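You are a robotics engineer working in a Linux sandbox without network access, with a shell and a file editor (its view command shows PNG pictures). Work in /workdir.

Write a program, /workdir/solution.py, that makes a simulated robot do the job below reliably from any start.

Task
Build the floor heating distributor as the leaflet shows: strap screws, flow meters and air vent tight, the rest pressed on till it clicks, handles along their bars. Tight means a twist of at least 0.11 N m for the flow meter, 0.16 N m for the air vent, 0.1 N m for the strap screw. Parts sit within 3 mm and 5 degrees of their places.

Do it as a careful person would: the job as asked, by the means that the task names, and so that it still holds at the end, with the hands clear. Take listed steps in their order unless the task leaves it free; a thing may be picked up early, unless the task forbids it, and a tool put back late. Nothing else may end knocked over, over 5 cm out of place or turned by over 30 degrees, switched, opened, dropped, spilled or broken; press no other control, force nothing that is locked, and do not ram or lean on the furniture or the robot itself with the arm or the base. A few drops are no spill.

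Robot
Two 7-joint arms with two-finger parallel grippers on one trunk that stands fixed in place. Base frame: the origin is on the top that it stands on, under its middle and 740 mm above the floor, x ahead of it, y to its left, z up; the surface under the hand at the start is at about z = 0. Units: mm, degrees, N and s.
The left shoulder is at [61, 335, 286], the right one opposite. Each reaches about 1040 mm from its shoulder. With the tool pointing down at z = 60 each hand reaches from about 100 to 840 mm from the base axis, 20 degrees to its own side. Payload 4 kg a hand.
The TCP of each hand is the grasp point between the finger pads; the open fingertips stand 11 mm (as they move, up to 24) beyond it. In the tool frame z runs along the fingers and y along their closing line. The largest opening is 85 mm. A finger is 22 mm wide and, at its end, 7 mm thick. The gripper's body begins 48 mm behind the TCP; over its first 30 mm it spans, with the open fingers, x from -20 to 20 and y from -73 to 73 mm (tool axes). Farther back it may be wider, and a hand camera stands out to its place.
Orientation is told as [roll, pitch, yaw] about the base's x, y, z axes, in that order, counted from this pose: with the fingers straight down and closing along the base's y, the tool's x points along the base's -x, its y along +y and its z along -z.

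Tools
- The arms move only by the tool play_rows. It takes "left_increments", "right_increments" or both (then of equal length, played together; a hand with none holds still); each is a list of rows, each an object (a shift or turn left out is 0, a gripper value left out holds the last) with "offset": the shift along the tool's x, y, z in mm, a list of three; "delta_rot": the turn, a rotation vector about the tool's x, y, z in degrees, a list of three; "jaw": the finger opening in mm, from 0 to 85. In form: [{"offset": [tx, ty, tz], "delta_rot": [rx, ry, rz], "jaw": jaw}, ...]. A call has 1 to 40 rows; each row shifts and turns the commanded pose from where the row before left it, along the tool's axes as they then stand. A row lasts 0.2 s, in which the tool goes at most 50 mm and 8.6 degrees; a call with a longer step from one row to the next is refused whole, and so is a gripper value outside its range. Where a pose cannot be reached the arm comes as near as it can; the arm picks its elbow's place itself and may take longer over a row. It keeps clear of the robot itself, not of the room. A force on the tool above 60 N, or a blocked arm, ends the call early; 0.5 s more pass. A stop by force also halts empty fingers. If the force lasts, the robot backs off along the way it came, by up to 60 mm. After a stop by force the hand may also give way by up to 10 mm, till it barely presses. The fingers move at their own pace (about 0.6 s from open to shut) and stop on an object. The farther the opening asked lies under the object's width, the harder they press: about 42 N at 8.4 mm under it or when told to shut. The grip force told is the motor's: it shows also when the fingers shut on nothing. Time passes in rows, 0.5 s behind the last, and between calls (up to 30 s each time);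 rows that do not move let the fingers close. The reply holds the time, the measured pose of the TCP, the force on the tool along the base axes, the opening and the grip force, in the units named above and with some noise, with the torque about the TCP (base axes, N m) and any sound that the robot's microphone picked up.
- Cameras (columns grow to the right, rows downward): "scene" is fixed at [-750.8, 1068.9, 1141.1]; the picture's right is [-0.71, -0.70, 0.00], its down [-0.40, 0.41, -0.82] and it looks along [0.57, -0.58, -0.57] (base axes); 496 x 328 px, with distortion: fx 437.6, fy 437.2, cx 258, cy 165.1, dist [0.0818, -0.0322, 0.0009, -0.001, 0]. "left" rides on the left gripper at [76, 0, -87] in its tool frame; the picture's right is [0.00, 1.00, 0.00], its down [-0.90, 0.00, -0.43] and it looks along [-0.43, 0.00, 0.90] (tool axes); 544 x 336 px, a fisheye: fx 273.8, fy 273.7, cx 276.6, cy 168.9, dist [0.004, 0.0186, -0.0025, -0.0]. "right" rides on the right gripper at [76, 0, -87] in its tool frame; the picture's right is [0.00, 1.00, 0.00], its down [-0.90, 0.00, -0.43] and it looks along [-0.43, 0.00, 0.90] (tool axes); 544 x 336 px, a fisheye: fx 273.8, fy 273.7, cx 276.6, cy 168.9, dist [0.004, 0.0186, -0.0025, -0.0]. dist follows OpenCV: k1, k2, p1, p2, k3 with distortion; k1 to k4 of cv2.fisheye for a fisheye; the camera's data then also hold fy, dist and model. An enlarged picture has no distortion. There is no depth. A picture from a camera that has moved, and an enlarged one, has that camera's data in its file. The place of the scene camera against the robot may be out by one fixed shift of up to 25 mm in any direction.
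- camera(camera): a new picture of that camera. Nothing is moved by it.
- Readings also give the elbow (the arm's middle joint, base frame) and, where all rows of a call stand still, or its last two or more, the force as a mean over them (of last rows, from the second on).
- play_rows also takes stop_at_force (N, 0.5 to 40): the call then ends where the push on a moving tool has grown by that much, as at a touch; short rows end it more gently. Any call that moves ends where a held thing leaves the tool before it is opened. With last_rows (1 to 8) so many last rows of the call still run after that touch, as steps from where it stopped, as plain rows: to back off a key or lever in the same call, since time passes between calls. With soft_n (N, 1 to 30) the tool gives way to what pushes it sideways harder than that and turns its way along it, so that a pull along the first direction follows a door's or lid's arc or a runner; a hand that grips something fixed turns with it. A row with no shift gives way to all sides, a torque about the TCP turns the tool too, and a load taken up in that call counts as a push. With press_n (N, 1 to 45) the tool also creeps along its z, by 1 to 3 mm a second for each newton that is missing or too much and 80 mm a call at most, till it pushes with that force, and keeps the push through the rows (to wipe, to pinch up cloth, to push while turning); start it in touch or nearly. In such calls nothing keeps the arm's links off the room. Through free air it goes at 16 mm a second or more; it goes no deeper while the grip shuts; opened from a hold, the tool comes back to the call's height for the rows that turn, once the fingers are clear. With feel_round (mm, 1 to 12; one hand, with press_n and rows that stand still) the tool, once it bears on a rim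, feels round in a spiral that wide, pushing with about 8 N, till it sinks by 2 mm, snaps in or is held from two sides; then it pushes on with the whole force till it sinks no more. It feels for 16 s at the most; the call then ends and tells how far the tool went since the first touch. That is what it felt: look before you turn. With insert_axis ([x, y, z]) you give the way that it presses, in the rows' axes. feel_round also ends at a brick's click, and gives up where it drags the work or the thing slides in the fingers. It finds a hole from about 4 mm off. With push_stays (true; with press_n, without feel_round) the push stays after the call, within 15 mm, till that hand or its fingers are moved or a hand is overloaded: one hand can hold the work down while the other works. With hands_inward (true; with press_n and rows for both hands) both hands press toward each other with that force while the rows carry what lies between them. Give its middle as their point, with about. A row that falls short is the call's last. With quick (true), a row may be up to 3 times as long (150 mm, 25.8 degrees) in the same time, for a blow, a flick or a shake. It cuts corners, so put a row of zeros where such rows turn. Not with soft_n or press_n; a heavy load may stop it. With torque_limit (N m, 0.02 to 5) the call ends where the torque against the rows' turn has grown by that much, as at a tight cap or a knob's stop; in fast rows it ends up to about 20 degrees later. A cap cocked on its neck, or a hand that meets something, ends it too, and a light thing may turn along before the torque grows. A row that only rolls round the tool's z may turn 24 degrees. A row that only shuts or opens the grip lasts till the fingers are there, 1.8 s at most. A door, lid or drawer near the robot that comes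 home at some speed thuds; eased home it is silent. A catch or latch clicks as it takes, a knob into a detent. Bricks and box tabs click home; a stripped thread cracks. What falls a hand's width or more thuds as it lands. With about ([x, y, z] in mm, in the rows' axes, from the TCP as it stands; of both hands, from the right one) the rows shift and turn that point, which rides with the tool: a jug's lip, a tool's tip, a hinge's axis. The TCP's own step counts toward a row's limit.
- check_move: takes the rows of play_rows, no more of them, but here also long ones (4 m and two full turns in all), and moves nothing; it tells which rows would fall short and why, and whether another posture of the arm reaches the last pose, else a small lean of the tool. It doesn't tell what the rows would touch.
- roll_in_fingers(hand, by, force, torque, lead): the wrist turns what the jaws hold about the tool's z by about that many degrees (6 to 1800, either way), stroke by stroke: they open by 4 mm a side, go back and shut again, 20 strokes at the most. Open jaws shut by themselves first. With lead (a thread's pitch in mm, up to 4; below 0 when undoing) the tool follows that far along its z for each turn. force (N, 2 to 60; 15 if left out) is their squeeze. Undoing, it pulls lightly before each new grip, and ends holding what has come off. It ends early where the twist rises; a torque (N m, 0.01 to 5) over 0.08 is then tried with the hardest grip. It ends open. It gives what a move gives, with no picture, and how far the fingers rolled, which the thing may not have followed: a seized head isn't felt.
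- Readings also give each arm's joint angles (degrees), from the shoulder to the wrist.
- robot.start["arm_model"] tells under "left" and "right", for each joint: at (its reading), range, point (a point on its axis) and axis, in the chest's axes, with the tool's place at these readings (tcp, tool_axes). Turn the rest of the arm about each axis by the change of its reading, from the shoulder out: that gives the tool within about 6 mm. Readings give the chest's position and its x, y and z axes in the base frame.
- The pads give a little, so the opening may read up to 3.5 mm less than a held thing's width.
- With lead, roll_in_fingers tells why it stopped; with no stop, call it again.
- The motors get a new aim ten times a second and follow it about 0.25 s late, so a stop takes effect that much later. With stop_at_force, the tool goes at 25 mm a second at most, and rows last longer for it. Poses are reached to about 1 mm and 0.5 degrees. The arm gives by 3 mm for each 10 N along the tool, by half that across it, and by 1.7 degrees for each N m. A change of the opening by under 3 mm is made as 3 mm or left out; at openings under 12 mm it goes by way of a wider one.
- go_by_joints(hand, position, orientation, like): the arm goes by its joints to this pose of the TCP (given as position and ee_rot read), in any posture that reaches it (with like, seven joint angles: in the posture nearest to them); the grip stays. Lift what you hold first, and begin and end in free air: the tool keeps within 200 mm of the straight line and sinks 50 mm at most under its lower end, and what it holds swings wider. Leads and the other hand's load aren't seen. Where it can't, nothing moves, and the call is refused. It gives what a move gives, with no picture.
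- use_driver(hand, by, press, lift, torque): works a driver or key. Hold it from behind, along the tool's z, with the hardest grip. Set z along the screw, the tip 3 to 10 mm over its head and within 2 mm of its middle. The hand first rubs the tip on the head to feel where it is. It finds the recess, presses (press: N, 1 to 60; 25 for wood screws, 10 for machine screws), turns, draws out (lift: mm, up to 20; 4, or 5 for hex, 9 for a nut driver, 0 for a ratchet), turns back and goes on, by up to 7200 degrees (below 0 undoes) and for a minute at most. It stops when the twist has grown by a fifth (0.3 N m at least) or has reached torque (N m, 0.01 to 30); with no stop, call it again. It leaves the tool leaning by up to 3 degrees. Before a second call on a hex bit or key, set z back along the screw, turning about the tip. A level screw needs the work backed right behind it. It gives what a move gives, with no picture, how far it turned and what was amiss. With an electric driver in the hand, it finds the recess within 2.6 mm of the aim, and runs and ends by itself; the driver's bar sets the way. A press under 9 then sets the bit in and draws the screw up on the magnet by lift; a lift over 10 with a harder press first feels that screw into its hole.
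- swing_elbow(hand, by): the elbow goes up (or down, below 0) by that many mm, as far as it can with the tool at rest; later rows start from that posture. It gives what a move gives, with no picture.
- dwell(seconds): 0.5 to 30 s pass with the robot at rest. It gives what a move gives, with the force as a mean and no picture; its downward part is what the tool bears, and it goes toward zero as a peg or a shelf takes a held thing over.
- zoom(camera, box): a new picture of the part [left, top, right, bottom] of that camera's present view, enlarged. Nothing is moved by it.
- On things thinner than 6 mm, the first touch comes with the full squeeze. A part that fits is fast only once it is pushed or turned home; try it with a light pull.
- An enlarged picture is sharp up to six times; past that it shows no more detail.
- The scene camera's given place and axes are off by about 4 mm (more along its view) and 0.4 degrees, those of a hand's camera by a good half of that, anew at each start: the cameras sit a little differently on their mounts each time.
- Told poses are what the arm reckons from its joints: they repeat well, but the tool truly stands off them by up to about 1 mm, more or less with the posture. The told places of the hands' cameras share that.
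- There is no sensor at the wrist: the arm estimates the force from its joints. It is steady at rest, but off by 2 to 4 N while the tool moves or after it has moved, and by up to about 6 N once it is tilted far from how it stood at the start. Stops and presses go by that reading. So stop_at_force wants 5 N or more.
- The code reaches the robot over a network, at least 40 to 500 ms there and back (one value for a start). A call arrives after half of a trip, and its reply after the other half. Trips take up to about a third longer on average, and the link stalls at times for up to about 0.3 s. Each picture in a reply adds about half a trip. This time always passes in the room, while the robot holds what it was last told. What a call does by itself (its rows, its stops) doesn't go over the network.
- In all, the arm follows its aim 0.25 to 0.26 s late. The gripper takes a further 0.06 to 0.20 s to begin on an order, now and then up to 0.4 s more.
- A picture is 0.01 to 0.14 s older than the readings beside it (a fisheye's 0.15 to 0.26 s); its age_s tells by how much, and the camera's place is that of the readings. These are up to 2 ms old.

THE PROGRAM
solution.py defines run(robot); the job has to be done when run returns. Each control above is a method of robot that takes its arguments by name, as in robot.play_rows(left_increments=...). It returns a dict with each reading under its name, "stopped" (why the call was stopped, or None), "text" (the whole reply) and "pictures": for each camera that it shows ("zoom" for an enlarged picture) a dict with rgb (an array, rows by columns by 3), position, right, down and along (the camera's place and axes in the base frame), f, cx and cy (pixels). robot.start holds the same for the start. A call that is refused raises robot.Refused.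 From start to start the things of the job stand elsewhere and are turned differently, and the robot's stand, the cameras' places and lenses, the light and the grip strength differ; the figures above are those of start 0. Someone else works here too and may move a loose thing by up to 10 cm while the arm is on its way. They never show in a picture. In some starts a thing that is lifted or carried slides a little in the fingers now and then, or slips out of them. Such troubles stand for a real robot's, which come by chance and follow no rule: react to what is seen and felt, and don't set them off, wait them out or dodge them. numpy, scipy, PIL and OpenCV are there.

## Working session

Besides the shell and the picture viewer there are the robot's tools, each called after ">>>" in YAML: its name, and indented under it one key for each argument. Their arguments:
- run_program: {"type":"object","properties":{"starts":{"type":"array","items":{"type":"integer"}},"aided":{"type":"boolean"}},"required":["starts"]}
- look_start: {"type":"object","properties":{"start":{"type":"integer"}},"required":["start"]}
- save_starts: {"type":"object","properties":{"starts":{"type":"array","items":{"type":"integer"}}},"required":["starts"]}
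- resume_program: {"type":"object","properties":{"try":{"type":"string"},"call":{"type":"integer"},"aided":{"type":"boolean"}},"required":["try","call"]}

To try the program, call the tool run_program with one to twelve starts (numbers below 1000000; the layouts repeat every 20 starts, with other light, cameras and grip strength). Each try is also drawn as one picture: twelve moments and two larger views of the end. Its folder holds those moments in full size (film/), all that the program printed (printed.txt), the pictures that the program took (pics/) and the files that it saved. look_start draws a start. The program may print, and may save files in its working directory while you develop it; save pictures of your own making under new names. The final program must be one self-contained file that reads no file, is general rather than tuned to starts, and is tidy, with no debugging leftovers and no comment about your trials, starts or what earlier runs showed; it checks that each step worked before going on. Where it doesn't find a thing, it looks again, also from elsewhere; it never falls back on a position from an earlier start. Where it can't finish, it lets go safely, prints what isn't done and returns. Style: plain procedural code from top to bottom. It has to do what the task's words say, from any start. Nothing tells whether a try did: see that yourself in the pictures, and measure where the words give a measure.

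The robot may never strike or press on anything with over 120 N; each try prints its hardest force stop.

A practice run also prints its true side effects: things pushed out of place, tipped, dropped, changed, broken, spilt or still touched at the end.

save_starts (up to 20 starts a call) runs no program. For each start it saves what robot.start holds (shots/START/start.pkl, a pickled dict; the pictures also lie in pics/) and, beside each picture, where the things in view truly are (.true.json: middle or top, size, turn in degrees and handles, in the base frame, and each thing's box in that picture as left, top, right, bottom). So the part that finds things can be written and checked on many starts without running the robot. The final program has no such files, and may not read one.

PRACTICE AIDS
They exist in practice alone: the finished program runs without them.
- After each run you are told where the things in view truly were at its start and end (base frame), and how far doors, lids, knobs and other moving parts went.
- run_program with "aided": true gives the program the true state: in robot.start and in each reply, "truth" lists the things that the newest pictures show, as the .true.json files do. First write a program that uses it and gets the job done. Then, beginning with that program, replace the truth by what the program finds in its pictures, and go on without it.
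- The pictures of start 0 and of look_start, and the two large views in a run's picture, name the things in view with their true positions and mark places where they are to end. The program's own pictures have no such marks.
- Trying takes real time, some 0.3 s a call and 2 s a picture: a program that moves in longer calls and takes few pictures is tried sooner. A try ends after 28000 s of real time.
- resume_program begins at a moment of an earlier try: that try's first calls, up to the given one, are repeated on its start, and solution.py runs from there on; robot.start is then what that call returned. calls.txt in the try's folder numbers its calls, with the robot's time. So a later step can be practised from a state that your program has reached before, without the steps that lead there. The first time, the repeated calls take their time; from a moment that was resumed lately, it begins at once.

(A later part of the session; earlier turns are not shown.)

View /workdir/tmp/v.png

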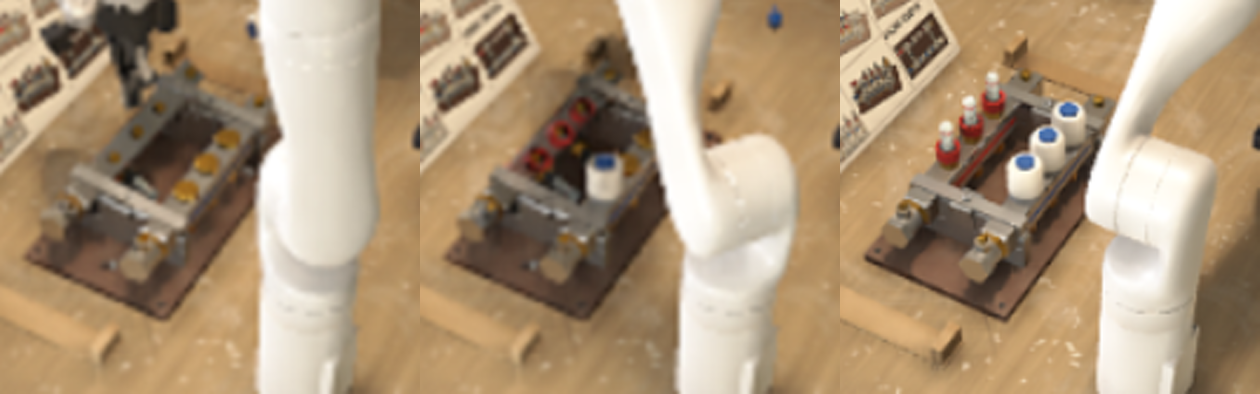

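>>> run_program:
  starts: [1024,1025,1026,1027,1028,1029,1030,1031,1041,1042,1056,1060]
  aided: false

```text
start 1024: the program ran to its end; ended at 3315 s after 1440 calls; force stops 0; side effects: none; picture: runs/053_start1024/film.png
truly, at the start (base frame, mm): flow bar middle [348.0, 344.0, 26.0], turned -2.0 degrees; return bar middle [346.0, -75.0, 42.0], turned 0.0 degrees; bracket strap middle [449.0, 168.0, 8.0], turned 6.0 degrees; bracket strap middle [140.0, 72.0, 8.0], turned -51.0 degrees; flow meter middle [205.0, 219.0, 10.0], turned 102.0 degrees; flow meter middle [468.0, 611.0, 10.0], turned -72.0 degrees; flow meter middle [361.0, 639.0, 10.0], turned 0.0 degrees; lock ring middle [167.0, 439.0, 8.0], turned 3.0 degrees; lock ring middle [470.0, 450.0, 8.0], turned -147.0 degrees; lock ring middle [143.0, 217.0, 8.0], turned 45.0 degrees; valve actuator middle [63.0, -167.0, 20.0], turned -161.0 degrees; valve actuator middle [78.0, -79.0, 20.0], turned 146.0 degrees; valve actuator middle [442.0, -195.0, 20.0], turned -49.0 degrees; red valve handle middle [126.0, 611.0, 11.0], turned 113.0 degrees; blue valve handle middle [203.0, -248.0, 11.0], turned -155.0 degrees; strap screw middle [344.0, 507.0, 4.0], turned -73.0 degrees
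truly, at the end (base frame, mm): flow bar middle [372.0, 169.0, 56.0], turned -90.0 degrees; return bar middle [268.0, 169.0, 56.0], turned -90.0 degrees; bracket strap middle [320.0, 252.0, 72.0], turned 90.0 degrees; bracket strap middle [319.0, 68.0, 72.0], turned -90.0 degrees; flow meter middle [372.0, 210.0, 107.0], turned -49.0 degrees; flow meter middle [372.0, 160.0, 107.0], turned -27.0 degrees; flow meter middle [372.0, 110.0, 107.0], turned 137.0 degrees; lock ring middle [372.0, 110.0, 96.0], turned -103.0 degrees; lock ring middle [372.0, 160.0, 96.0], turned 119.0 degrees; lock ring middle [372.0, 210.0, 96.0], turned 58.0 degrees; valve actuator middle [268.0, 160.0, 102.0], turned 150.0 degrees; valve actuator middle [268.0, 210.0, 102.0], turned -15.0 degrees; valve actuator middle [268.0, 110.0, 102.0], turned 30.0 degrees; red valve handle middle [372.0, 302.0, 95.0], turned -90.0 degrees; blue valve handle middle [268.0, 302.0, 95.0], turned -90.0 degrees; strap screw middle [320.0, 68.0, 74.0], turned 113.0 degrees
the strap has moved; trying again
the strap is not where it was; trying again
the fingers shut to 0 mm on the screw; trying again
the distributor is built

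start 1025: the program ran to its end; ended at 2978 s after 1323 calls; force stops 0; side effects: none; picture: runs/053_start1025/film.png
truly, at the start (base frame, mm): flow bar middle [346.0, 95.0, 42.0], turned 0.0 degrees; return bar middle [346.0, -375.0, 42.0], turned 0.0 degrees; bracket strap middle [573.0, 236.0, 8.0], turned -72.0 degrees; bracket strap middle [473.0, -178.0, 8.0], turned -21.0 degrees; flow meter middle [152.0, -161.0, 10.0], turned 56.0 degrees; flow meter middle [364.0, 301.0, 10.0], turned 72.0 degrees; flow meter middle [482.0, -79.0, 10.0], turned -112.0 degrees; lock ring middle [317.0, 158.0, 8.0], turned -11.0 degrees; lock ring middle [534.0, 348.0, 8.0], turned -129.0 degrees; lock ring middle [472.0, 0.0, 8.0], turned -41.0 degrees; valve actuator middle [43.0, -472.0, 20.0], turned 178.0 degrees; valve actuator middle [116.0, -84.0, 20.0], turned 161.0 degrees; valve actuator middle [365.0, -571.0, 20.0], turned -66.0 degrees; red valve handle middle [254.0, 340.0, 11.0], turned -11.0 degrees; blue valve handle middle [253.0, -474.0, 11.0], turned -93.0 degrees; strap screw middle [391.0, 179.0, 4.0], turned -20.0 degrees
truly, at the end (base frame, mm): flow bar middle [372.0, -131.0, 56.0], turned -90.0 degrees; return bar middle [268.0, -132.0, 56.0], turned -90.0 degrees; bracket strap middle [319.0, -48.0, 72.0], turned -89.0 degrees; bracket strap middle [321.0, -232.0, 72.0], turned -89.0 degrees; flow meter middle [372.0, -140.0, 107.0], turned 133.0 degrees; flow meter middle [372.0, -190.0, 107.0], turned 56.0 degrees; flow meter middle [372.0, -90.0, 107.0], turned -175.0 degrees; lock ring middle [372.0, -140.0, 96.0], turned 13.0 degrees; lock ring middle [372.0, -190.0, 96.0], turned 151.0 degrees; lock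 ring middle [372.0, -90.0, 96.0], turned -11.0 degrees; valve actuator middle [268.0, -141.0, 102.0], turned -150.0 degrees; valve actuator middle [268.0, -91.0, 102.0], turned -45.0 degrees; valve actuator middle [268.0, -191.0, 102.0], turned 11.0 degrees; red valve handle middle [372.0, 2.0, 95.0], turned 90.0 degrees; blue valve handle middle [267.0, 1.0, 95.0], turned -90.0 degrees; strap screw middle [320.0, -232.0, 74.0], turned 88.0 degrees
the flow meter has slipped; trying again
the air vent has slipped; trying again
the air vent has moved; trying again
the air vent is not where it was; trying again
the distributor is built

start 1026: the program ran to its end; ended at 3154 s after 1421 calls; force stops 0; side effects: none; picture: runs/053_start1026/film.png
truly, at the start (base frame, mm): flow bar middle [211.0, 453.0, 36.0], turned 1.0 degrees; return bar middle [346.0, -75.0, 42.0], turned 0.0 degrees; bracket strap middle [489.0, 223.0, 8.0], turned 0.0 degrees; bracket strap middle [430.0, 47.0, 8.0], turned 161.0 degrees; flow meter middle [437.0, 695.0, 10.0], turned 53.0 degrees; flow meter middle [136.0, 266.0, 10.0], turned 16.0 degrees; flow meter middle [468.0, 472.0, 10.0], turned -33.0 degrees; lock ring middle [293.0, 639.0, 8.0], turned 100.0 degrees; lock ring middle [213.0, 398.0, 8.0], turned 2.0 degrees; lock ring middle [538.0, 530.0, 8.0], turned -87.0 degrees; valve actuator middle [431.0, -151.0, 20.0], turned -168.0 degrees; valve actuator middle [263.0, -169.0, 20.0], turned -138.0 degrees; valve actuator middle [204.0, 19.0, 20.0], turned -98.0 degrees; red valve handle middle [175.0, 706.0, 11.0], turned -2.0 degrees; blue valve handle middle [367.0, -251.0, 11.0], turned -5.0 degrees; strap screw middle [277.0, 579.0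, 4.0], turned -35.0 degrees
truly, at the end (base frame, mm): flow bar middle [372.0, 169.0, 56.0], turned -90.0 degrees; return bar middle [268.0, 170.0, 56.0], turned -90.0 degrees; bracket strap middle [321.0, 252.0, 72.0], turned -90.0 degrees; bracket strap middle [319.0, 68.0, 72.0], turned 90.0 degrees; flow meter middle [372.0, 110.0, 107.0], turned 153.0 degrees; flow meter middle [372.0, 210.0, 107.0], turned -54.0 degrees; flow meter middle [372.0, 160.0, 107.0], turned 78.0 degrees; lock ring middle [372.0, 110.0, 96.0], turned -32.0 degrees; lock ring middle [372.0, 210.0, 96.0], turned 32.0 degrees; lock ring middle [372.0, 160.0, 96.0], turned 176.0 degrees; valve actuator middle [268.0, 111.0, 102.0], turned -149.0 degrees; valve actuator middle [268.0, 161.0, 102.0], turned 150.0 degrees; valve actuator middle [268.0, 211.0, 102.0], turned -75.0 degrees; red valve handle middle [372.0, 302.0, 95.0], turned -90.0 degrees; blue valve handle middle [269.0, 303.0, 95.0], turned 90.0 degrees; strap screw middle [320.0, 252.0, 74.0], turned 130.0 degrees
the flow bar did not go onto its seat; trying again
the left hand was stopped (left hand): the held thing left the tool; the commanded pose is now the measured one; trying again
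the strap was not felt; trying again
the distributor is built

start 1027: the program ran to its end; ended at 3325 s after 1246 calls; force stops 0; side effects: none; picture: runs/053_start1027/film.png
truly, at the start (base frame, mm): flow bar middle [346.0, 95.0, 42.0], turned 0.0 degrees; return bar middle [459.0, -413.0, 36.0], turned -170.0 degrees; bracket strap middle [455.0, -60.0, 8.0], turned 177.0 degrees; bracket strap middle [429.0, -269.0, 8.0], turned -33.0 degrees; flow meter middle [404.0, 414.0, 10.0], turned 96.0 degrees; flow meter middle [135.0, -91.0, 10.0], turned -62.0 degrees; flow meter middle [298.0, 273.0, 10.0], turned 74.0 degrees; lock ring middle [210.0, 23.0, 8.0], turned -127.0 degrees; lock ring middle [126.0, -20.0, 8.0], turned -31.0 degrees; lock ring middle [548.0, 124.0, 8.0], turned 14.0 degrees; valve actuator middle [152.0, -233.0, 20.0], turned 62.0 degrees; valve actuator middle [216.0, -541.0, 20.0], turned -123.0 degrees; valve actuator middle [325.0, -531.0, 20.0], turned 102.0 degrees; red valve handle middle [278.0, 196.0, 11.0], turned 33.0 degrees; blue valve handle middle [479.0, -552.0, 11.0], turned -160.0 degrees; strap screw middle [153.0, 43.0, 4.0], turned 106.0 degrees
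truly, at the end (base frame, mm): flow bar middle [372.0, -131.0, 56.0], turned -90.0 degrees; return bar middle [268.0, -131.0, 56.0], turned -90.0 degrees; bracket strap middle [319.0, -48.0, 72.0], turned 90.0 degrees; bracket strap middle [319.0, -232.0, 72.0], turned -90.0 degrees; flow meter middle [372.0, -190.0, 107.0], turned 92.0 degrees; flow meter middle [372.0, -90.0, 107.0], turned 138.0 degrees; flow meter middle [372.0, -140.0, 107.0], turned 20.0 degrees; lock ring middle [372.0, -90.0, 96.0], turned 149.0 degrees; lock ring middle [372.0, -140.0, 96.0], turned -80.0 degrees; lock ring middle [372.0, -190.0, 96.0], turned 27.0 degrees; valve actuator middle [268.0, -90.0, 102.0], turned 136.0 degrees; valve actuator middle [269.0, -190.0, 102.0], turned 15.0 degrees; valve actuator middle [268.0, -140.0, 102.0], turned -150.0 degrees; red valve handle middle [372.0, 2.0, 95.0], turned 90.0 degrees; blue valve handle middle [268.0, 2.0, 95.0], turned -90.0 degrees; strap screw middle [320.0, -232.0, 74.0], turned 74.0 degrees
the distributor is built

start 1028: the program ran to its end; ended at 3353 s after 1254 calls; force stops 0; side effects: none; picture: runs/053_start1028/film.png
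truly, at the start (base frame, mm): flow bar middle [203.0, -60.0, 36.0], turned -100.0 degrees; return bar middle [346.0, -375.0, 42.0], turned 0.0 degrees; bracket strap middle [489.0, -46.0, 8.0], turned 173.0 degrees; bracket strap middle [470.0, -259.0, 8.0], turned 0.0 degrees; flow meter middle [424.0, 60.0, 10.0], turned -121.0 degrees; flow meter middle [352.0, 192.0, 10.0], turned 160.0 degrees; flow meter middle [369.0, 412.0, 10.0], turned -14.0 degrees; lock ring middle [438.0, 4.0, 8.0], turned -151.0 degrees; lock ring middle [583.0, 195.0, 8.0], turned 44.0 degrees; lock ring middle [74.0, 52.0, 8.0], turned -21.0 degrees; valve actuator middle [265.0, -469.0, 20.0], turned 69.0 degrees; valve actuator middle [185.0, -446.0, 20.0], turned 166.0 degrees; valve actuator middle [556.0, -518.0, 20.0], turned -42.0 degrees; red valve handle middle [303.0, 332.0, 11.0], turned -133.0 degrees; blue valve handle middle [466.0, -521.0, 11.0], turned -104.0 degrees; strap screw middle [179.0, 147.0, 4.0], turned 98.0 degrees
truly, at the end (base frame, mm): flow bar middle [372.0, -131.0, 56.0], turned -90.0 degrees; return bar middle [269.0, -132.0, 56.0], turned -90.0 degrees; bracket strap middle [320.0, -48.0, 72.0], turned 91.0 degrees; bracket strap middle [321.0, -233.0, 72.0], turned -90.0 degrees; flow meter middle [372.0, -90.0, 107.0], turned -102.0 degrees; flow meter middle [372.0, -140.0, 107.0], turned -27.0 degrees; flow meter middle [372.0, -190.0, 107.0], turned 135.0 degrees; lock ring middle [372.0, -90.0, 96.0], turned 133.0 degrees; lock ring middle [372.0, -190.0, 96.0], turned -32.0 degrees; lock ring middle [372.0, -140.0, 96.0], turned -9.0 degrees; valve actuator middle [269.0, -141.0, 102.0], turned -150.0 degrees; valve actuator middle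 [269.0, -91.0, 102.0], turned -154.0 degrees; valve actuator middle [269.0, -191.0, 102.0], turned 15.0 degrees; red valve handle middle [372.0, 2.0, 95.0], turned -90.0 degrees; blue valve handle middle [269.0, 1.0, 95.0], turned 90.0 degrees; strap screw middle [320.0, -232.0, 74.0], turned -13.0 degrees
the distributor is built

start 1029: the program ran to its end; ended at 2988 s after 1252 calls; force stops 0; side effects: none; picture: runs/053_start1029/film.png
truly, at the start (base frame, mm): flow bar middle [346.0, 95.0, 42.0], turned 0.0 degrees; return bar middle [346.0, -375.0, 42.0], turned 0.0 degrees; bracket strap middle [460.0, -59.0, 8.0], turned -172.0 degrees; bracket strap middle [459.0, -239.0, 8.0], turned 8.0 degrees; flow meter middle [349.0, 327.0, 10.0], turned 71.0 degrees; flow meter middle [596.0, 161.0, 10.0], turned -121.0 degrees; flow meter middle [323.0, 207.0, 10.0], turned 131.0 degrees; lock ring middle [168.0, -118.0, 8.0], turned 164.0 degrees; lock ring middle [249.0, 402.0, 8.0], turned -132.0 degrees; lock ring middle [8.0, 135.0, 8.0], turned 37.0 degrees; valve actuator middle [22.0, -421.0, 20.0], turned 52.0 degrees; valve actuator middle [237.0, -483.0, 20.0], turned 26.0 degrees; valve actuator middle [435.0, -448.0, 20.0], turned 19.0 degrees; red valve handle middle [220.0, 239.0, 11.0], turned -126.0 degrees; blue valve handle middle [338.0, -519.0, 11.0], turned -13.0 degrees; strap screw middle [519.0, 225.0, 4.0], turned 7.0 degrees
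truly, at the end (base frame, mm): flow bar middle [372.0, -132.0, 56.0], turned -90.0 degrees; return bar middle [269.0, -131.0, 56.0], turned -90.0 degrees; bracket strap middle [321.0, -48.0, 72.0], turned 90.0 degrees; bracket strap middle [320.0, -233.0, 72.0], turned -90.0 degrees; flow meter middle [372.0, -191.0, 107.0], turned 95.0 degrees; flow meter middle [372.0, -141.0, 107.0], turned -57.0 degrees; flow meter middle [372.0, -91.0, 107.0], turned -28.0 degrees; lock ring middle [372.0, -91.0, 96.0], turned 148.0 degrees; lock ring middle [372.0, -191.0, 96.0], turned -71.0 degrees; lock ring middle [372.0, -141.0, 96.0], turned 39.0 degrees; valve actuator middle [269.0, -190.0, 102.0], turned -154.0 degrees; valve actuator middle [269.0, -90.0, 102.0], turned -150.0 degrees; valve actuator middle [269.0, -140.0, 102.0], turned 29.0 degrees; red valve handle middle [372.0, 1.0, 95.0], turned -90.0 degrees; blue valve handle middle [269.0, 2.0, 95.0], turned 90.0 degrees; strap screw middle [320.0, -48.0, 74.0], turned 99.0 degrees
the distributor is built

start 1030: the program ran to its end; ended at 2986 s after 1304 calls; force stops 0; side effects: none; picture: runs/053_start1030/film.png
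truly, at the start (base frame, mm): flow bar middle [346.0, 195.0, 42.0], turned 0.0 degrees; return bar middle [346.0, -275.0, 42.0], turned 0.0 degrees; bracket strap middle [452.0, 71.0, 8.0], turned 0.0 degrees; bracket strap middle [227.0, 73.0, 9.0], turned -15.0 degrees; flow meter middle [216.0, 420.0, 10.0], turned 122.0 degrees; flow meter middle [574.0, 228.0, 10.0], turned -32.0 degrees; flow meter middle [257.0, 535.0, 10.0], turned 147.0 degrees; lock ring middle [459.0, 438.0, 8.0], turned 13.0 degrees; lock ring middle [149.0, 105.0, 8.0], turned 154.0 degrees; lock ring middle [148.0, 157.0, 8.0], turned 102.0 degrees; valve actuator middle [377.0, -433.0, 20.0], turned 79.0 degrees; valve actuator middle [191.0, -59.0, 20.0], turned 59.0 degrees; valve actuator middle [27.0, -237.0, 20.0], turned -17.0 degrees; red valve handle middle [296.0, 354.0, 11.0], turned 27.0 degrees; blue valve handle middle [73.0, -73.0, 11.0], turned -9.0 degrees; strap screw middle [406.0, 261.0, 4.0], turned -4.0 degrees
truly, at the end (base frame, mm): flow bar middle [372.0, -31.0, 56.0], turned -90.0 degrees; return bar middle [269.0, -31.0, 56.0], turned -90.0 degrees; bracket strap middle [321.0, -133.0, 72.0], turned 90.0 degrees; bracket strap middle [319.0, 53.0, 72.0], turned -90.0 degrees; flow meter middle [372.0, -40.0, 107.0], turned -28.0 degrees; flow meter middle [372.0, 10.0, 107.0], turned 124.0 degrees; flow meter middle [372.0, -90.0, 107.0], turned -44.0 degrees; lock ring middle [372.0, -90.0, 96.0], turned -83.0 degrees; lock ring middle [372.0, 10.0, 96.0], turned 162.0 degrees; lock ring middle [372.0, -40.0, 96.0], turned 116.0 degrees; valve actuator middle [269.0, -90.0, 102.0], turned -149.0 degrees; valve actuator middle [269.0, 10.0, 102.0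], turned -29.0 degrees; valve actuator middle [269.0, -40.0, 102.0], turned -30.0 degrees; red valve handle middle [372.0, 102.0, 95.0], turned -90.0 degrees; blue valve handle middle [269.0, 102.0, 95.0], turned 90.0 degrees; strap screw middle [320.0, -132.0, 74.0], turned 100.0 degrees
the fingers shut to 0 mm on the screw; trying again
the screw is not where it was; trying again
the distributor is built

start 1031: the program ran to its end; ended at 3404 s after 1389 calls; force stops 0; side effects: none; picture: runs/053_start1031/film.png
truly, at the start (base frame, mm): flow bar middle [346.0, 95.0, 42.0], turned 0.0 degrees; return bar middle [346.0, -375.0, 42.0], turned 0.0 degrees; bracket strap middle [488.0, -55.0, 8.0], turned -4.0 degrees; bracket strap middle [486.0, -253.0, 8.0], turned -7.0 degrees; flow meter middle [292.0, 207.0, 10.0], turned -19.0 degrees; flow meter middle [320.0, 320.0, 10.0], turned -113.0 degrees; flow meter middle [540.0, 319.0, 10.0], turned -150.0 degrees; lock ring middle [375.0, 227.0, 8.0], turned -121.0 degrees; lock ring middle [357.0, 153.0, 8.0], turned -161.0 degrees; lock ring middle [602.0, 116.0, 8.0], turned -42.0 degrees; valve actuator middle [267.0, -472.0, 20.0], turned -32.0 degrees; valve actuator middle [349.0, -445.0, 20.0], turned 165.0 degrees; valve actuator middle [525.0, -457.0, 20.0], turned 144.0 degrees; red valve handle middle [182.0, 351.0, 11.0], turned -36.0 degrees; blue valve handle middle [108.0, -454.0, 11.0], turned -88.0 degrees; strap screw middle [146.0, -40.0, 4.0], turned -159.0 degrees
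truly, at the end (base frame, mm): flow bar middle [372.0, -131.0, 56.0], turned -90.0 degrees; return bar middle [269.0, -131.0, 56.0], turned -90.0 degrees; bracket strap middle [319.0, -48.0, 72.0], turned 90.0 degrees; bracket strap middle [321.0, -232.0, 72.0], turned -90.0 degrees; flow meter middle [372.0, -91.0, 107.0], turned -171.0 degrees; flow meter middle [372.0, -141.0, 107.0], turned -46.0 degrees; flow meter middle [372.0, -191.0, 107.0], turned -57.0 degrees; lock ring middle [372.0, -190.0, 96.0], turned 167.0 degrees; lock ring middle [372.0, -90.0, 96.0], turned -169.0 degrees; lock ring middle [372.0, -140.0, 96.0], turned -58.0 degrees; valve actuator middle [269.0, -140.0, 102.0], turned 29.0 degrees; valve actuator middle [269.0, -90.0, 102.0], turned -152.0 degrees; valve actuator middle [269.0, -190.0, 102.0], turned -159.0 degrees; red valve handle middle [372.0, 2.0, 95.0], turned 90.0 degrees; blue valve handle middle [269.0, 2.0, 95.0], turned 90.0 degrees; strap screw middle [320.0, -232.0, 74.0], turned -26.0 degrees
the strap has moved; trying again
the strap is not where it was; trying again
the strap has slipped; trying again
the strap is not where it was; trying again
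the distributor is built

start 1041: the program ran to its end; ended at 3510 s after 1371 calls; force stops 1, the hardest at 60 N; side effects: none; picture: runs/053_start1041/film.png
truly, at the start (base frame, mm): flow bar middle [346.0, 395.0, 42.0], turned 0.0 degrees; return bar middle [312.0, -6.0, 31.0], turned 177.0 degrees; bracket strap middle [490.0, 235.0, 8.0], turned 2.0 degrees; bracket strap middle [475.0, 73.0, 8.0], turned -6.0 degrees; flow meter middle [439.0, 335.0, 10.0], turned 86.0 degrees; flow meter middle [353.0, 564.0, 10.0], turned 34.0 degrees; flow meter middle [126.0, 409.0, 10.0], turned -160.0 degrees; lock ring middle [242.0, 621.0, 8.0], turned -128.0 degrees; lock ring middle [321.0, 630.0, 8.0], turned -119.0 degrees; lock ring middle [170.0, 590.0, 8.0], turned -56.0 degrees; valve actuator middle [366.0, -181.0, 20.0], turned 63.0 degrees; valve actuator middle [158.0, 144.0, 20.0], turned -71.0 degrees; valve actuator middle [233.0, -374.0, 20.0], turned 38.0 degrees; red valve handle middle [648.0, 473.0, 11.0], turned -76.0 degrees; blue valve handle middle [270.0, -268.0, 11.0], turned -69.0 degrees; strap screw middle [349.0, 343.0, 4.0], turned -48.0 degrees
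truly, at the end (base frame, mm): flow bar middle [372.0, 169.0, 56.0], turned -90.0 degrees; return bar middle [269.0, 169.0, 56.0], turned -90.0 degrees; bracket strap middle [319.0, 252.0, 72.0], turned 90.0 degrees; bracket strap middle [320.0, 68.0, 72.0], turned 90.0 degrees; flow meter middle [372.0, 210.0, 107.0], turned -179.0 degrees; flow meter middle [372.0, 110.0, 107.0], turned 124.0 degrees; flow meter middle [372.0, 160.0, 107.0], turned -12.0 degrees; lock ring middle [372.0, 160.0, 96.0], turned 89.0 degrees; lock ring middle [372.0, 110.0, 96.0], turned 115.0 degrees; lock ring middle [372.0, 210.0, 96.0], turned 164.0 degrees; valve actuator middle [269.0, 160.0, 102.0], turned 31.0 degrees; valve actuator middle [269.0, 210.0, 102.0], turned -120.0 degrees; valve actuator middle [269.0, 110.0, 102.0], turned -104.0 degrees; red valve handle middle [372.0, 302.0, 95.0], turned 90.0 degrees; blue valve handle middle [269.0, 302.0, 95.0], turned 90.0 degrees; strap screw middle [320.0, 68.0, 74.0], turned 21.0 degrees
the lock ring has moved; trying again
the lock ring is not where it was; trying again
the distributor is built

start 1042: the program ran to its end; ended at 2994 s after 1350 calls; force stops 0; side effects: none; picture: runs/053_start1042/film.png
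truly, at the start (base frame, mm): flow bar middle [381.0, 390.0, 20.0], turned 160.0 degrees; return bar middle [346.0, -175.0, 42.0], turned 0.0 degrees; bracket strap middle [487.0, 171.0, 8.0], turned -4.0 degrees; bracket strap middle [131.0, 79.0, 8.0], turned 154.0 degrees; flow meter middle [300.0, 256.0, 10.0], turned 60.0 degrees; flow meter middle [440.0, 153.0, 10.0], turned 71.0 degrees; flow meter middle [311.0, 581.0, 10.0], turned 18.0 degrees; lock ring middle [322.0, 510.0, 8.0], turned -65.0 degrees; lock ring middle [207.0, 83.0, 8.0], turned 111.0 degrees; lock ring middle [415.0, 465.0, 8.0], turned 13.0 degrees; valve actuator middle [313.0, -353.0, 20.0], turned -65.0 degrees; valve actuator middle [285.0, -256.0, 20.0], turned 112.0 degrees; valve actuator middle [394.0, -324.0, 20.0], turned -66.0 degrees; red valve handle middle [192.0, 201.0, 11.0], turned -138.0 degrees; blue valve handle middle [201.0, -449.0, 11.0], turned 79.0 degrees; strap screw middle [294.0, 527.0, 4.0], turned 52.0 degrees
truly, at the end (base frame, mm): flow bar middle [372.0, 68.0, 56.0], turned -90.0 degrees; return bar middle [269.0, 69.0, 56.0], turned -90.0 degrees; bracket strap middle [320.0, 152.0, 72.0], turned 90.0 degrees; bracket strap middle [319.0, -33.0, 72.0], turned 90.0 degrees; flow meter middle [372.0, 59.0, 107.0], turned 113.0 degrees; flow meter middle [372.0, 109.0, 107.0], turned -94.0 degrees; flow meter middle [372.0, 9.0, 107.0], turned 122.0 degrees; lock ring middle [372.0, 9.0, 96.0], turned -174.0 degrees; lock ring middle [372.0, 109.0, 96.0], turned -168.0 degrees; lock ring middle [372.0, 59.0, 96.0], turned -59.0 degrees; valve actuator middle [269.0, 10.0, 102.0], turned 30.0 degrees; valve actuator middle [269.0, 110.0, 102.0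], turned -30.0 degrees; valve actuator middle [269.0, 60.0, 102.0], turned 30.0 degrees; red valve handle middle [372.0, 201.0, 95.0], turned -90.0 degrees; blue valve handle middle [269.0, 202.0, 95.0], turned 90.0 degrees; strap screw middle [320.0, 152.0, 74.0], turned 89.0 degrees
the flow meter is not where it was; trying again
the distributor is built

start 1056: the program ran to its end; ended at 4312 s after 1656 calls; force stops 0; side effects: none; picture: runs/053_start1056/film.png
truly, at the start (base frame, mm): flow bar middle [346.0, 295.0, 42.0], turned 0.0 degrees; return bar middle [346.0, -175.0, 42.0], turned 0.0 degrees; bracket strap middle [481.0, 184.0, 8.0], turned -8.0 degrees; bracket strap middle [455.0, -19.0, 8.0], turned 3.0 degrees; flow meter middle [203.0, 421.0, 10.0], turned -13.0 degrees; flow meter middle [344.0, 485.0, 10.0], turned 94.0 degrees; flow meter middle [155.0, 270.0, 10.0], turned -72.0 degrees; lock ring middle [361.0, 640.0, 8.0], turned 81.0 degrees; lock ring middle [427.0, 243.0, 8.0], turned 168.0 degrees; lock ring middle [358.0, 259.0, 8.0], turned 157.0 degrees; valve actuator middle [278.0, -420.0, 20.0], turned -11.0 degrees; valve actuator middle [515.0, -258.0, 20.0], turned -124.0 degrees; valve actuator middle [287.0, -258.0, 20.0], turned -81.0 degrees; red valve handle middle [51.0, 232.0, 11.0], turned -143.0 degrees; blue valve handle middle [414.0, -251.0, 11.0], turned -56.0 degrees; strap screw middle [374.0, 422.0, 4.0], turned 137.0 degrees
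truly, at the end (base frame, mm): flow bar middle [372.0, 69.0, 56.0], turned -90.0 degrees; return bar middle [268.0, 69.0, 56.0], turned -90.0 degrees; bracket strap middle [319.0, 152.0, 72.0], turned -89.0 degrees; bracket strap middle [319.0, -32.0, 72.0], turned 90.0 degrees; flow meter middle [372.0, 60.0, 107.0], turned -67.0 degrees; flow meter middle [372.0, 10.0, 107.0], turned 154.0 degrees; flow meter middle [372.0, 110.0, 107.0], turned 17.0 degrees; lock ring middle [372.0, 10.0, 96.0], turned -42.0 degrees; lock ring middle [372.0, 110.0, 96.0], turned 20.0 degrees; lock ring middle [372.0, 60.0, 96.0], turned 175.0 degrees; valve actuator middle [268.0, 10.0, 102.0], turned -104.0 degrees; valve actuator middle [268.0, 60.0, 102.0], turned -150.0 degrees; valve actuator middle [268.0, 110.0, 102.0], turned 155.0 degrees; red valve handle middle [372.0, 202.0, 95.0], turned 90.0 degrees; blue valve handle middle [268.0, 202.0, 95.0], turned 90.0 degrees; strap screw middle [320.0, 152.0, 74.0], turned -115.0 degrees
the flow bar has slipped; trying again
the strap has moved; trying again
the strap is not where it was; trying again
the strap has slipped; trying again
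the strap lies otherwise than thought; trying again
the right hand was stopped (right hand): the held thing left the tool; the commanded pose is now the measured one; trying again
the left hand was stopped (left hand): the held thing left the tool; the commanded pose is now the measured one; trying again
the strap has moved; trying again
the strap was not felt; trying again
the left hand was stopped in row 2 (left hand): the held thing left the tool; the commanded pose is now the measured one; trying again
the flow meter is not where it was; trying again
the air vent is not where it was; trying again
the distributor is built

start 1060: the program ran to its end; ended at 2981 s after 1279 calls; force stops 0; side effects: none; picture: runs/053_start1060/film.png
truly, at the start (base frame, mm): flow bar middle [175.0, 99.0, 36.0], turned -61.0 degrees; return bar middle [346.0, -275.0, 42.0], turned 0.0 degrees; bracket strap middle [428.0, 118.0, 8.0], turned -110.0 degrees; bracket strap middle [482.0, -115.0, 8.0], turned 8.0 degrees; flow meter middle [241.0, 284.0, 10.0], turned -1.0 degrees; flow meter middle [315.0, 339.0, 10.0], turned 84.0 degrees; flow meter middle [283.0, 422.0, 10.0], turned -78.0 degrees; lock ring middle [444.0, 500.0, 8.0], turned -90.0 degrees; lock ring middle [306.0, 520.0, 8.0], turned -89.0 degrees; lock ring middle [512.0, 243.0, 8.0], turned -26.0 degrees; valve actuator middle [433.0, -357.0, 20.0], turned 13.0 degrees; valve actuator middle [314.0, -391.0, 20.0], turned -123.0 degrees; valve actuator middle [285.0, -467.0, 20.0], turned -40.0 degrees; red valve handle middle [553.0, 415.0, 11.0], turned 56.0 degrees; blue valve handle middle [235.0, -347.0, 11.0], turned 152.0 degrees; strap screw middle [210.0, 392.0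, 4.0], turned 113.0 degrees
truly, at the end (base frame, mm): flow bar middle [372.0, -32.0, 56.0], turned -90.0 degrees; return bar middle [269.0, -31.0, 56.0], turned -90.0 degrees; bracket strap middle [319.0, 52.0, 72.0], turned -90.0 degrees; bracket strap middle [321.0, -132.0, 72.0], turned -90.0 degrees; flow meter middle [372.0, 9.0, 107.0], turned 19.0 degrees; flow meter middle [372.0, -41.0, 107.0], turned 136.0 degrees; flow meter middle [372.0, -91.0, 107.0], turned -42.0 degrees; lock ring middle [372.0, -41.0, 96.0], turned 163.0 degrees; lock ring middle [372.0, -91.0, 96.0], turned 161.0 degrees; lock ring middle [372.0, 9.0, 96.0], turned -85.0 degrees; valve actuator middle [269.0, 10.0, 102.0], turned 29.0 degrees; valve actuator middle [269.0, -40.0, 102.0], turned -150.0 degrees; valve actuator middle [269.0, -90.0, 102.0], turned 29.0 degrees; red valve handle middle [372.0, 101.0, 95.0], turned -90.0 degrees; blue valve handle middle [269.0, 102.0, 95.0], turned 90.0 degrees; strap screw middle [320.0, 52.0, 74.0], turned -8.0 degrees
the fingers shut to 0 mm on the screw; trying again
the screw is not where it was; trying again
the distributor is built
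```

```bash
cd /workdir; ls runs/053_start1041 runs/053_start1041/film; ls runs/053_start1041/pics | wc -l; ls runs/053_start1041/pics | tail -6; cat runs/053_start1041/printed.txt; cat > tmp/ends.py <<'E'
import cv2,numpy as np,glob,sys
ims=[]
for d in sorted(glob.glob(f'runs/{sys.argv[1]}_start*')):
    im=cv2.imread(sorted(glob.glob(d+'/film/11*'))[0]); hsv=cv2.cvtColor(im,cv2.COLOR_BGR2HSV)
    m=((hsv[...,0]<6)|(hsv[...,0]>174))&(hsv[...,1]>170)&(hsv[...,2]>70); m[:90]=0;m[300:]=0;m[:,:230]=0;m[:,450:]=0
    y,x=np.median(np.argwhere(m),axis=0).astype(int)
    c=cv2.resize(im[y-55:y+55,x-50:x+80],None,fx=3.6,fy=3.6,interpolation=cv2.INTER_CUBIC)
    cv2.putText(c,d[-4:],(5,22),0,0.8,(0,255,255),2); ims.append(c)
cv2.imwrite('tmp/v.png',np.vstack([np.hstack(ims[k:k+4]) for k in range(0,len(ims),4)]))
E
python tmp/ends.py 053
```

```text
runs/053_start1041:
calls.txt
film
film.png
pics
printed.txt
solution.py

runs/053_start1041/film:
00_0s.png
01_81s.png
02_136s.png
03_279s.png
04_455s.png
05_770s.png
06_1000s.png
07_1452s.png
08_1899s.png
09_2644s.png
10_3086s.png
11_3510s.png
438
989_zoom.json
989_zoom.png
993_zoom.json
993_zoom.png
999_zoom.json
999_zoom.png
the lock ring has moved; trying again
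the lock ring is not where it was; trying again
the distributor is built
```

View /workdir/tmp/v.png

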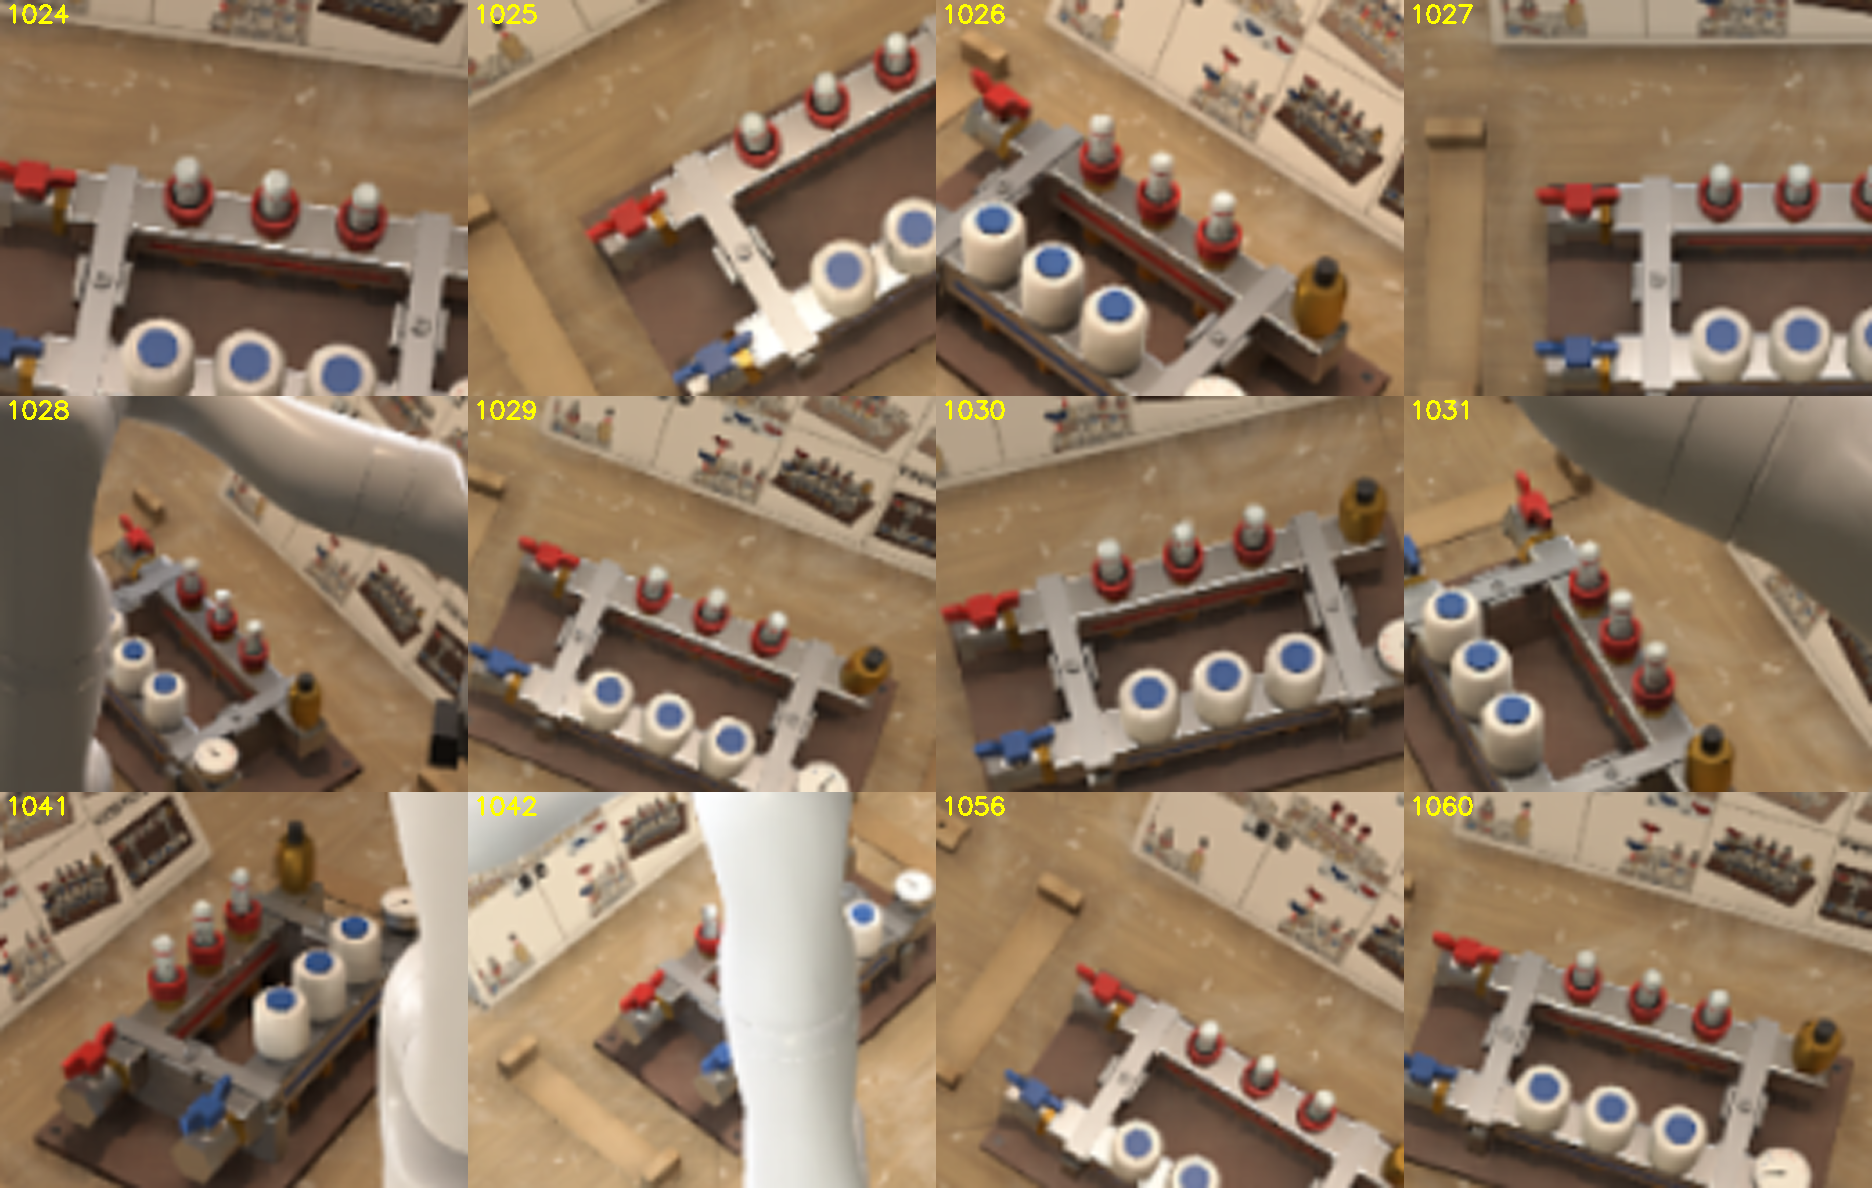

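```bash
cd /workdir && sed -i 's/im\[y-55:y+55,x-50:x+80\],None,fx=3.6,fy=3.6/im[y-65:y+95,x-70:x+140],None,fx=2.3,fy=2.3/' tmp/ends.py && python tmp/ends.py 053; cd runs/053_start1041; python - <<'E'
L=[l.split() for l in open('calls.txt')]
print(len(L)); print([l for l in L if len(l)>4][:10])
E
ls pics | sed 's/^[0-9]*_//' | sort | uniq -c
```

```text
1367
[]
      1 left.json
      1 left.png
      1 right.json
      1 right.png
      1 scene.json
      1 scene.png
    216 zoom.json
    216 zoom.png
```

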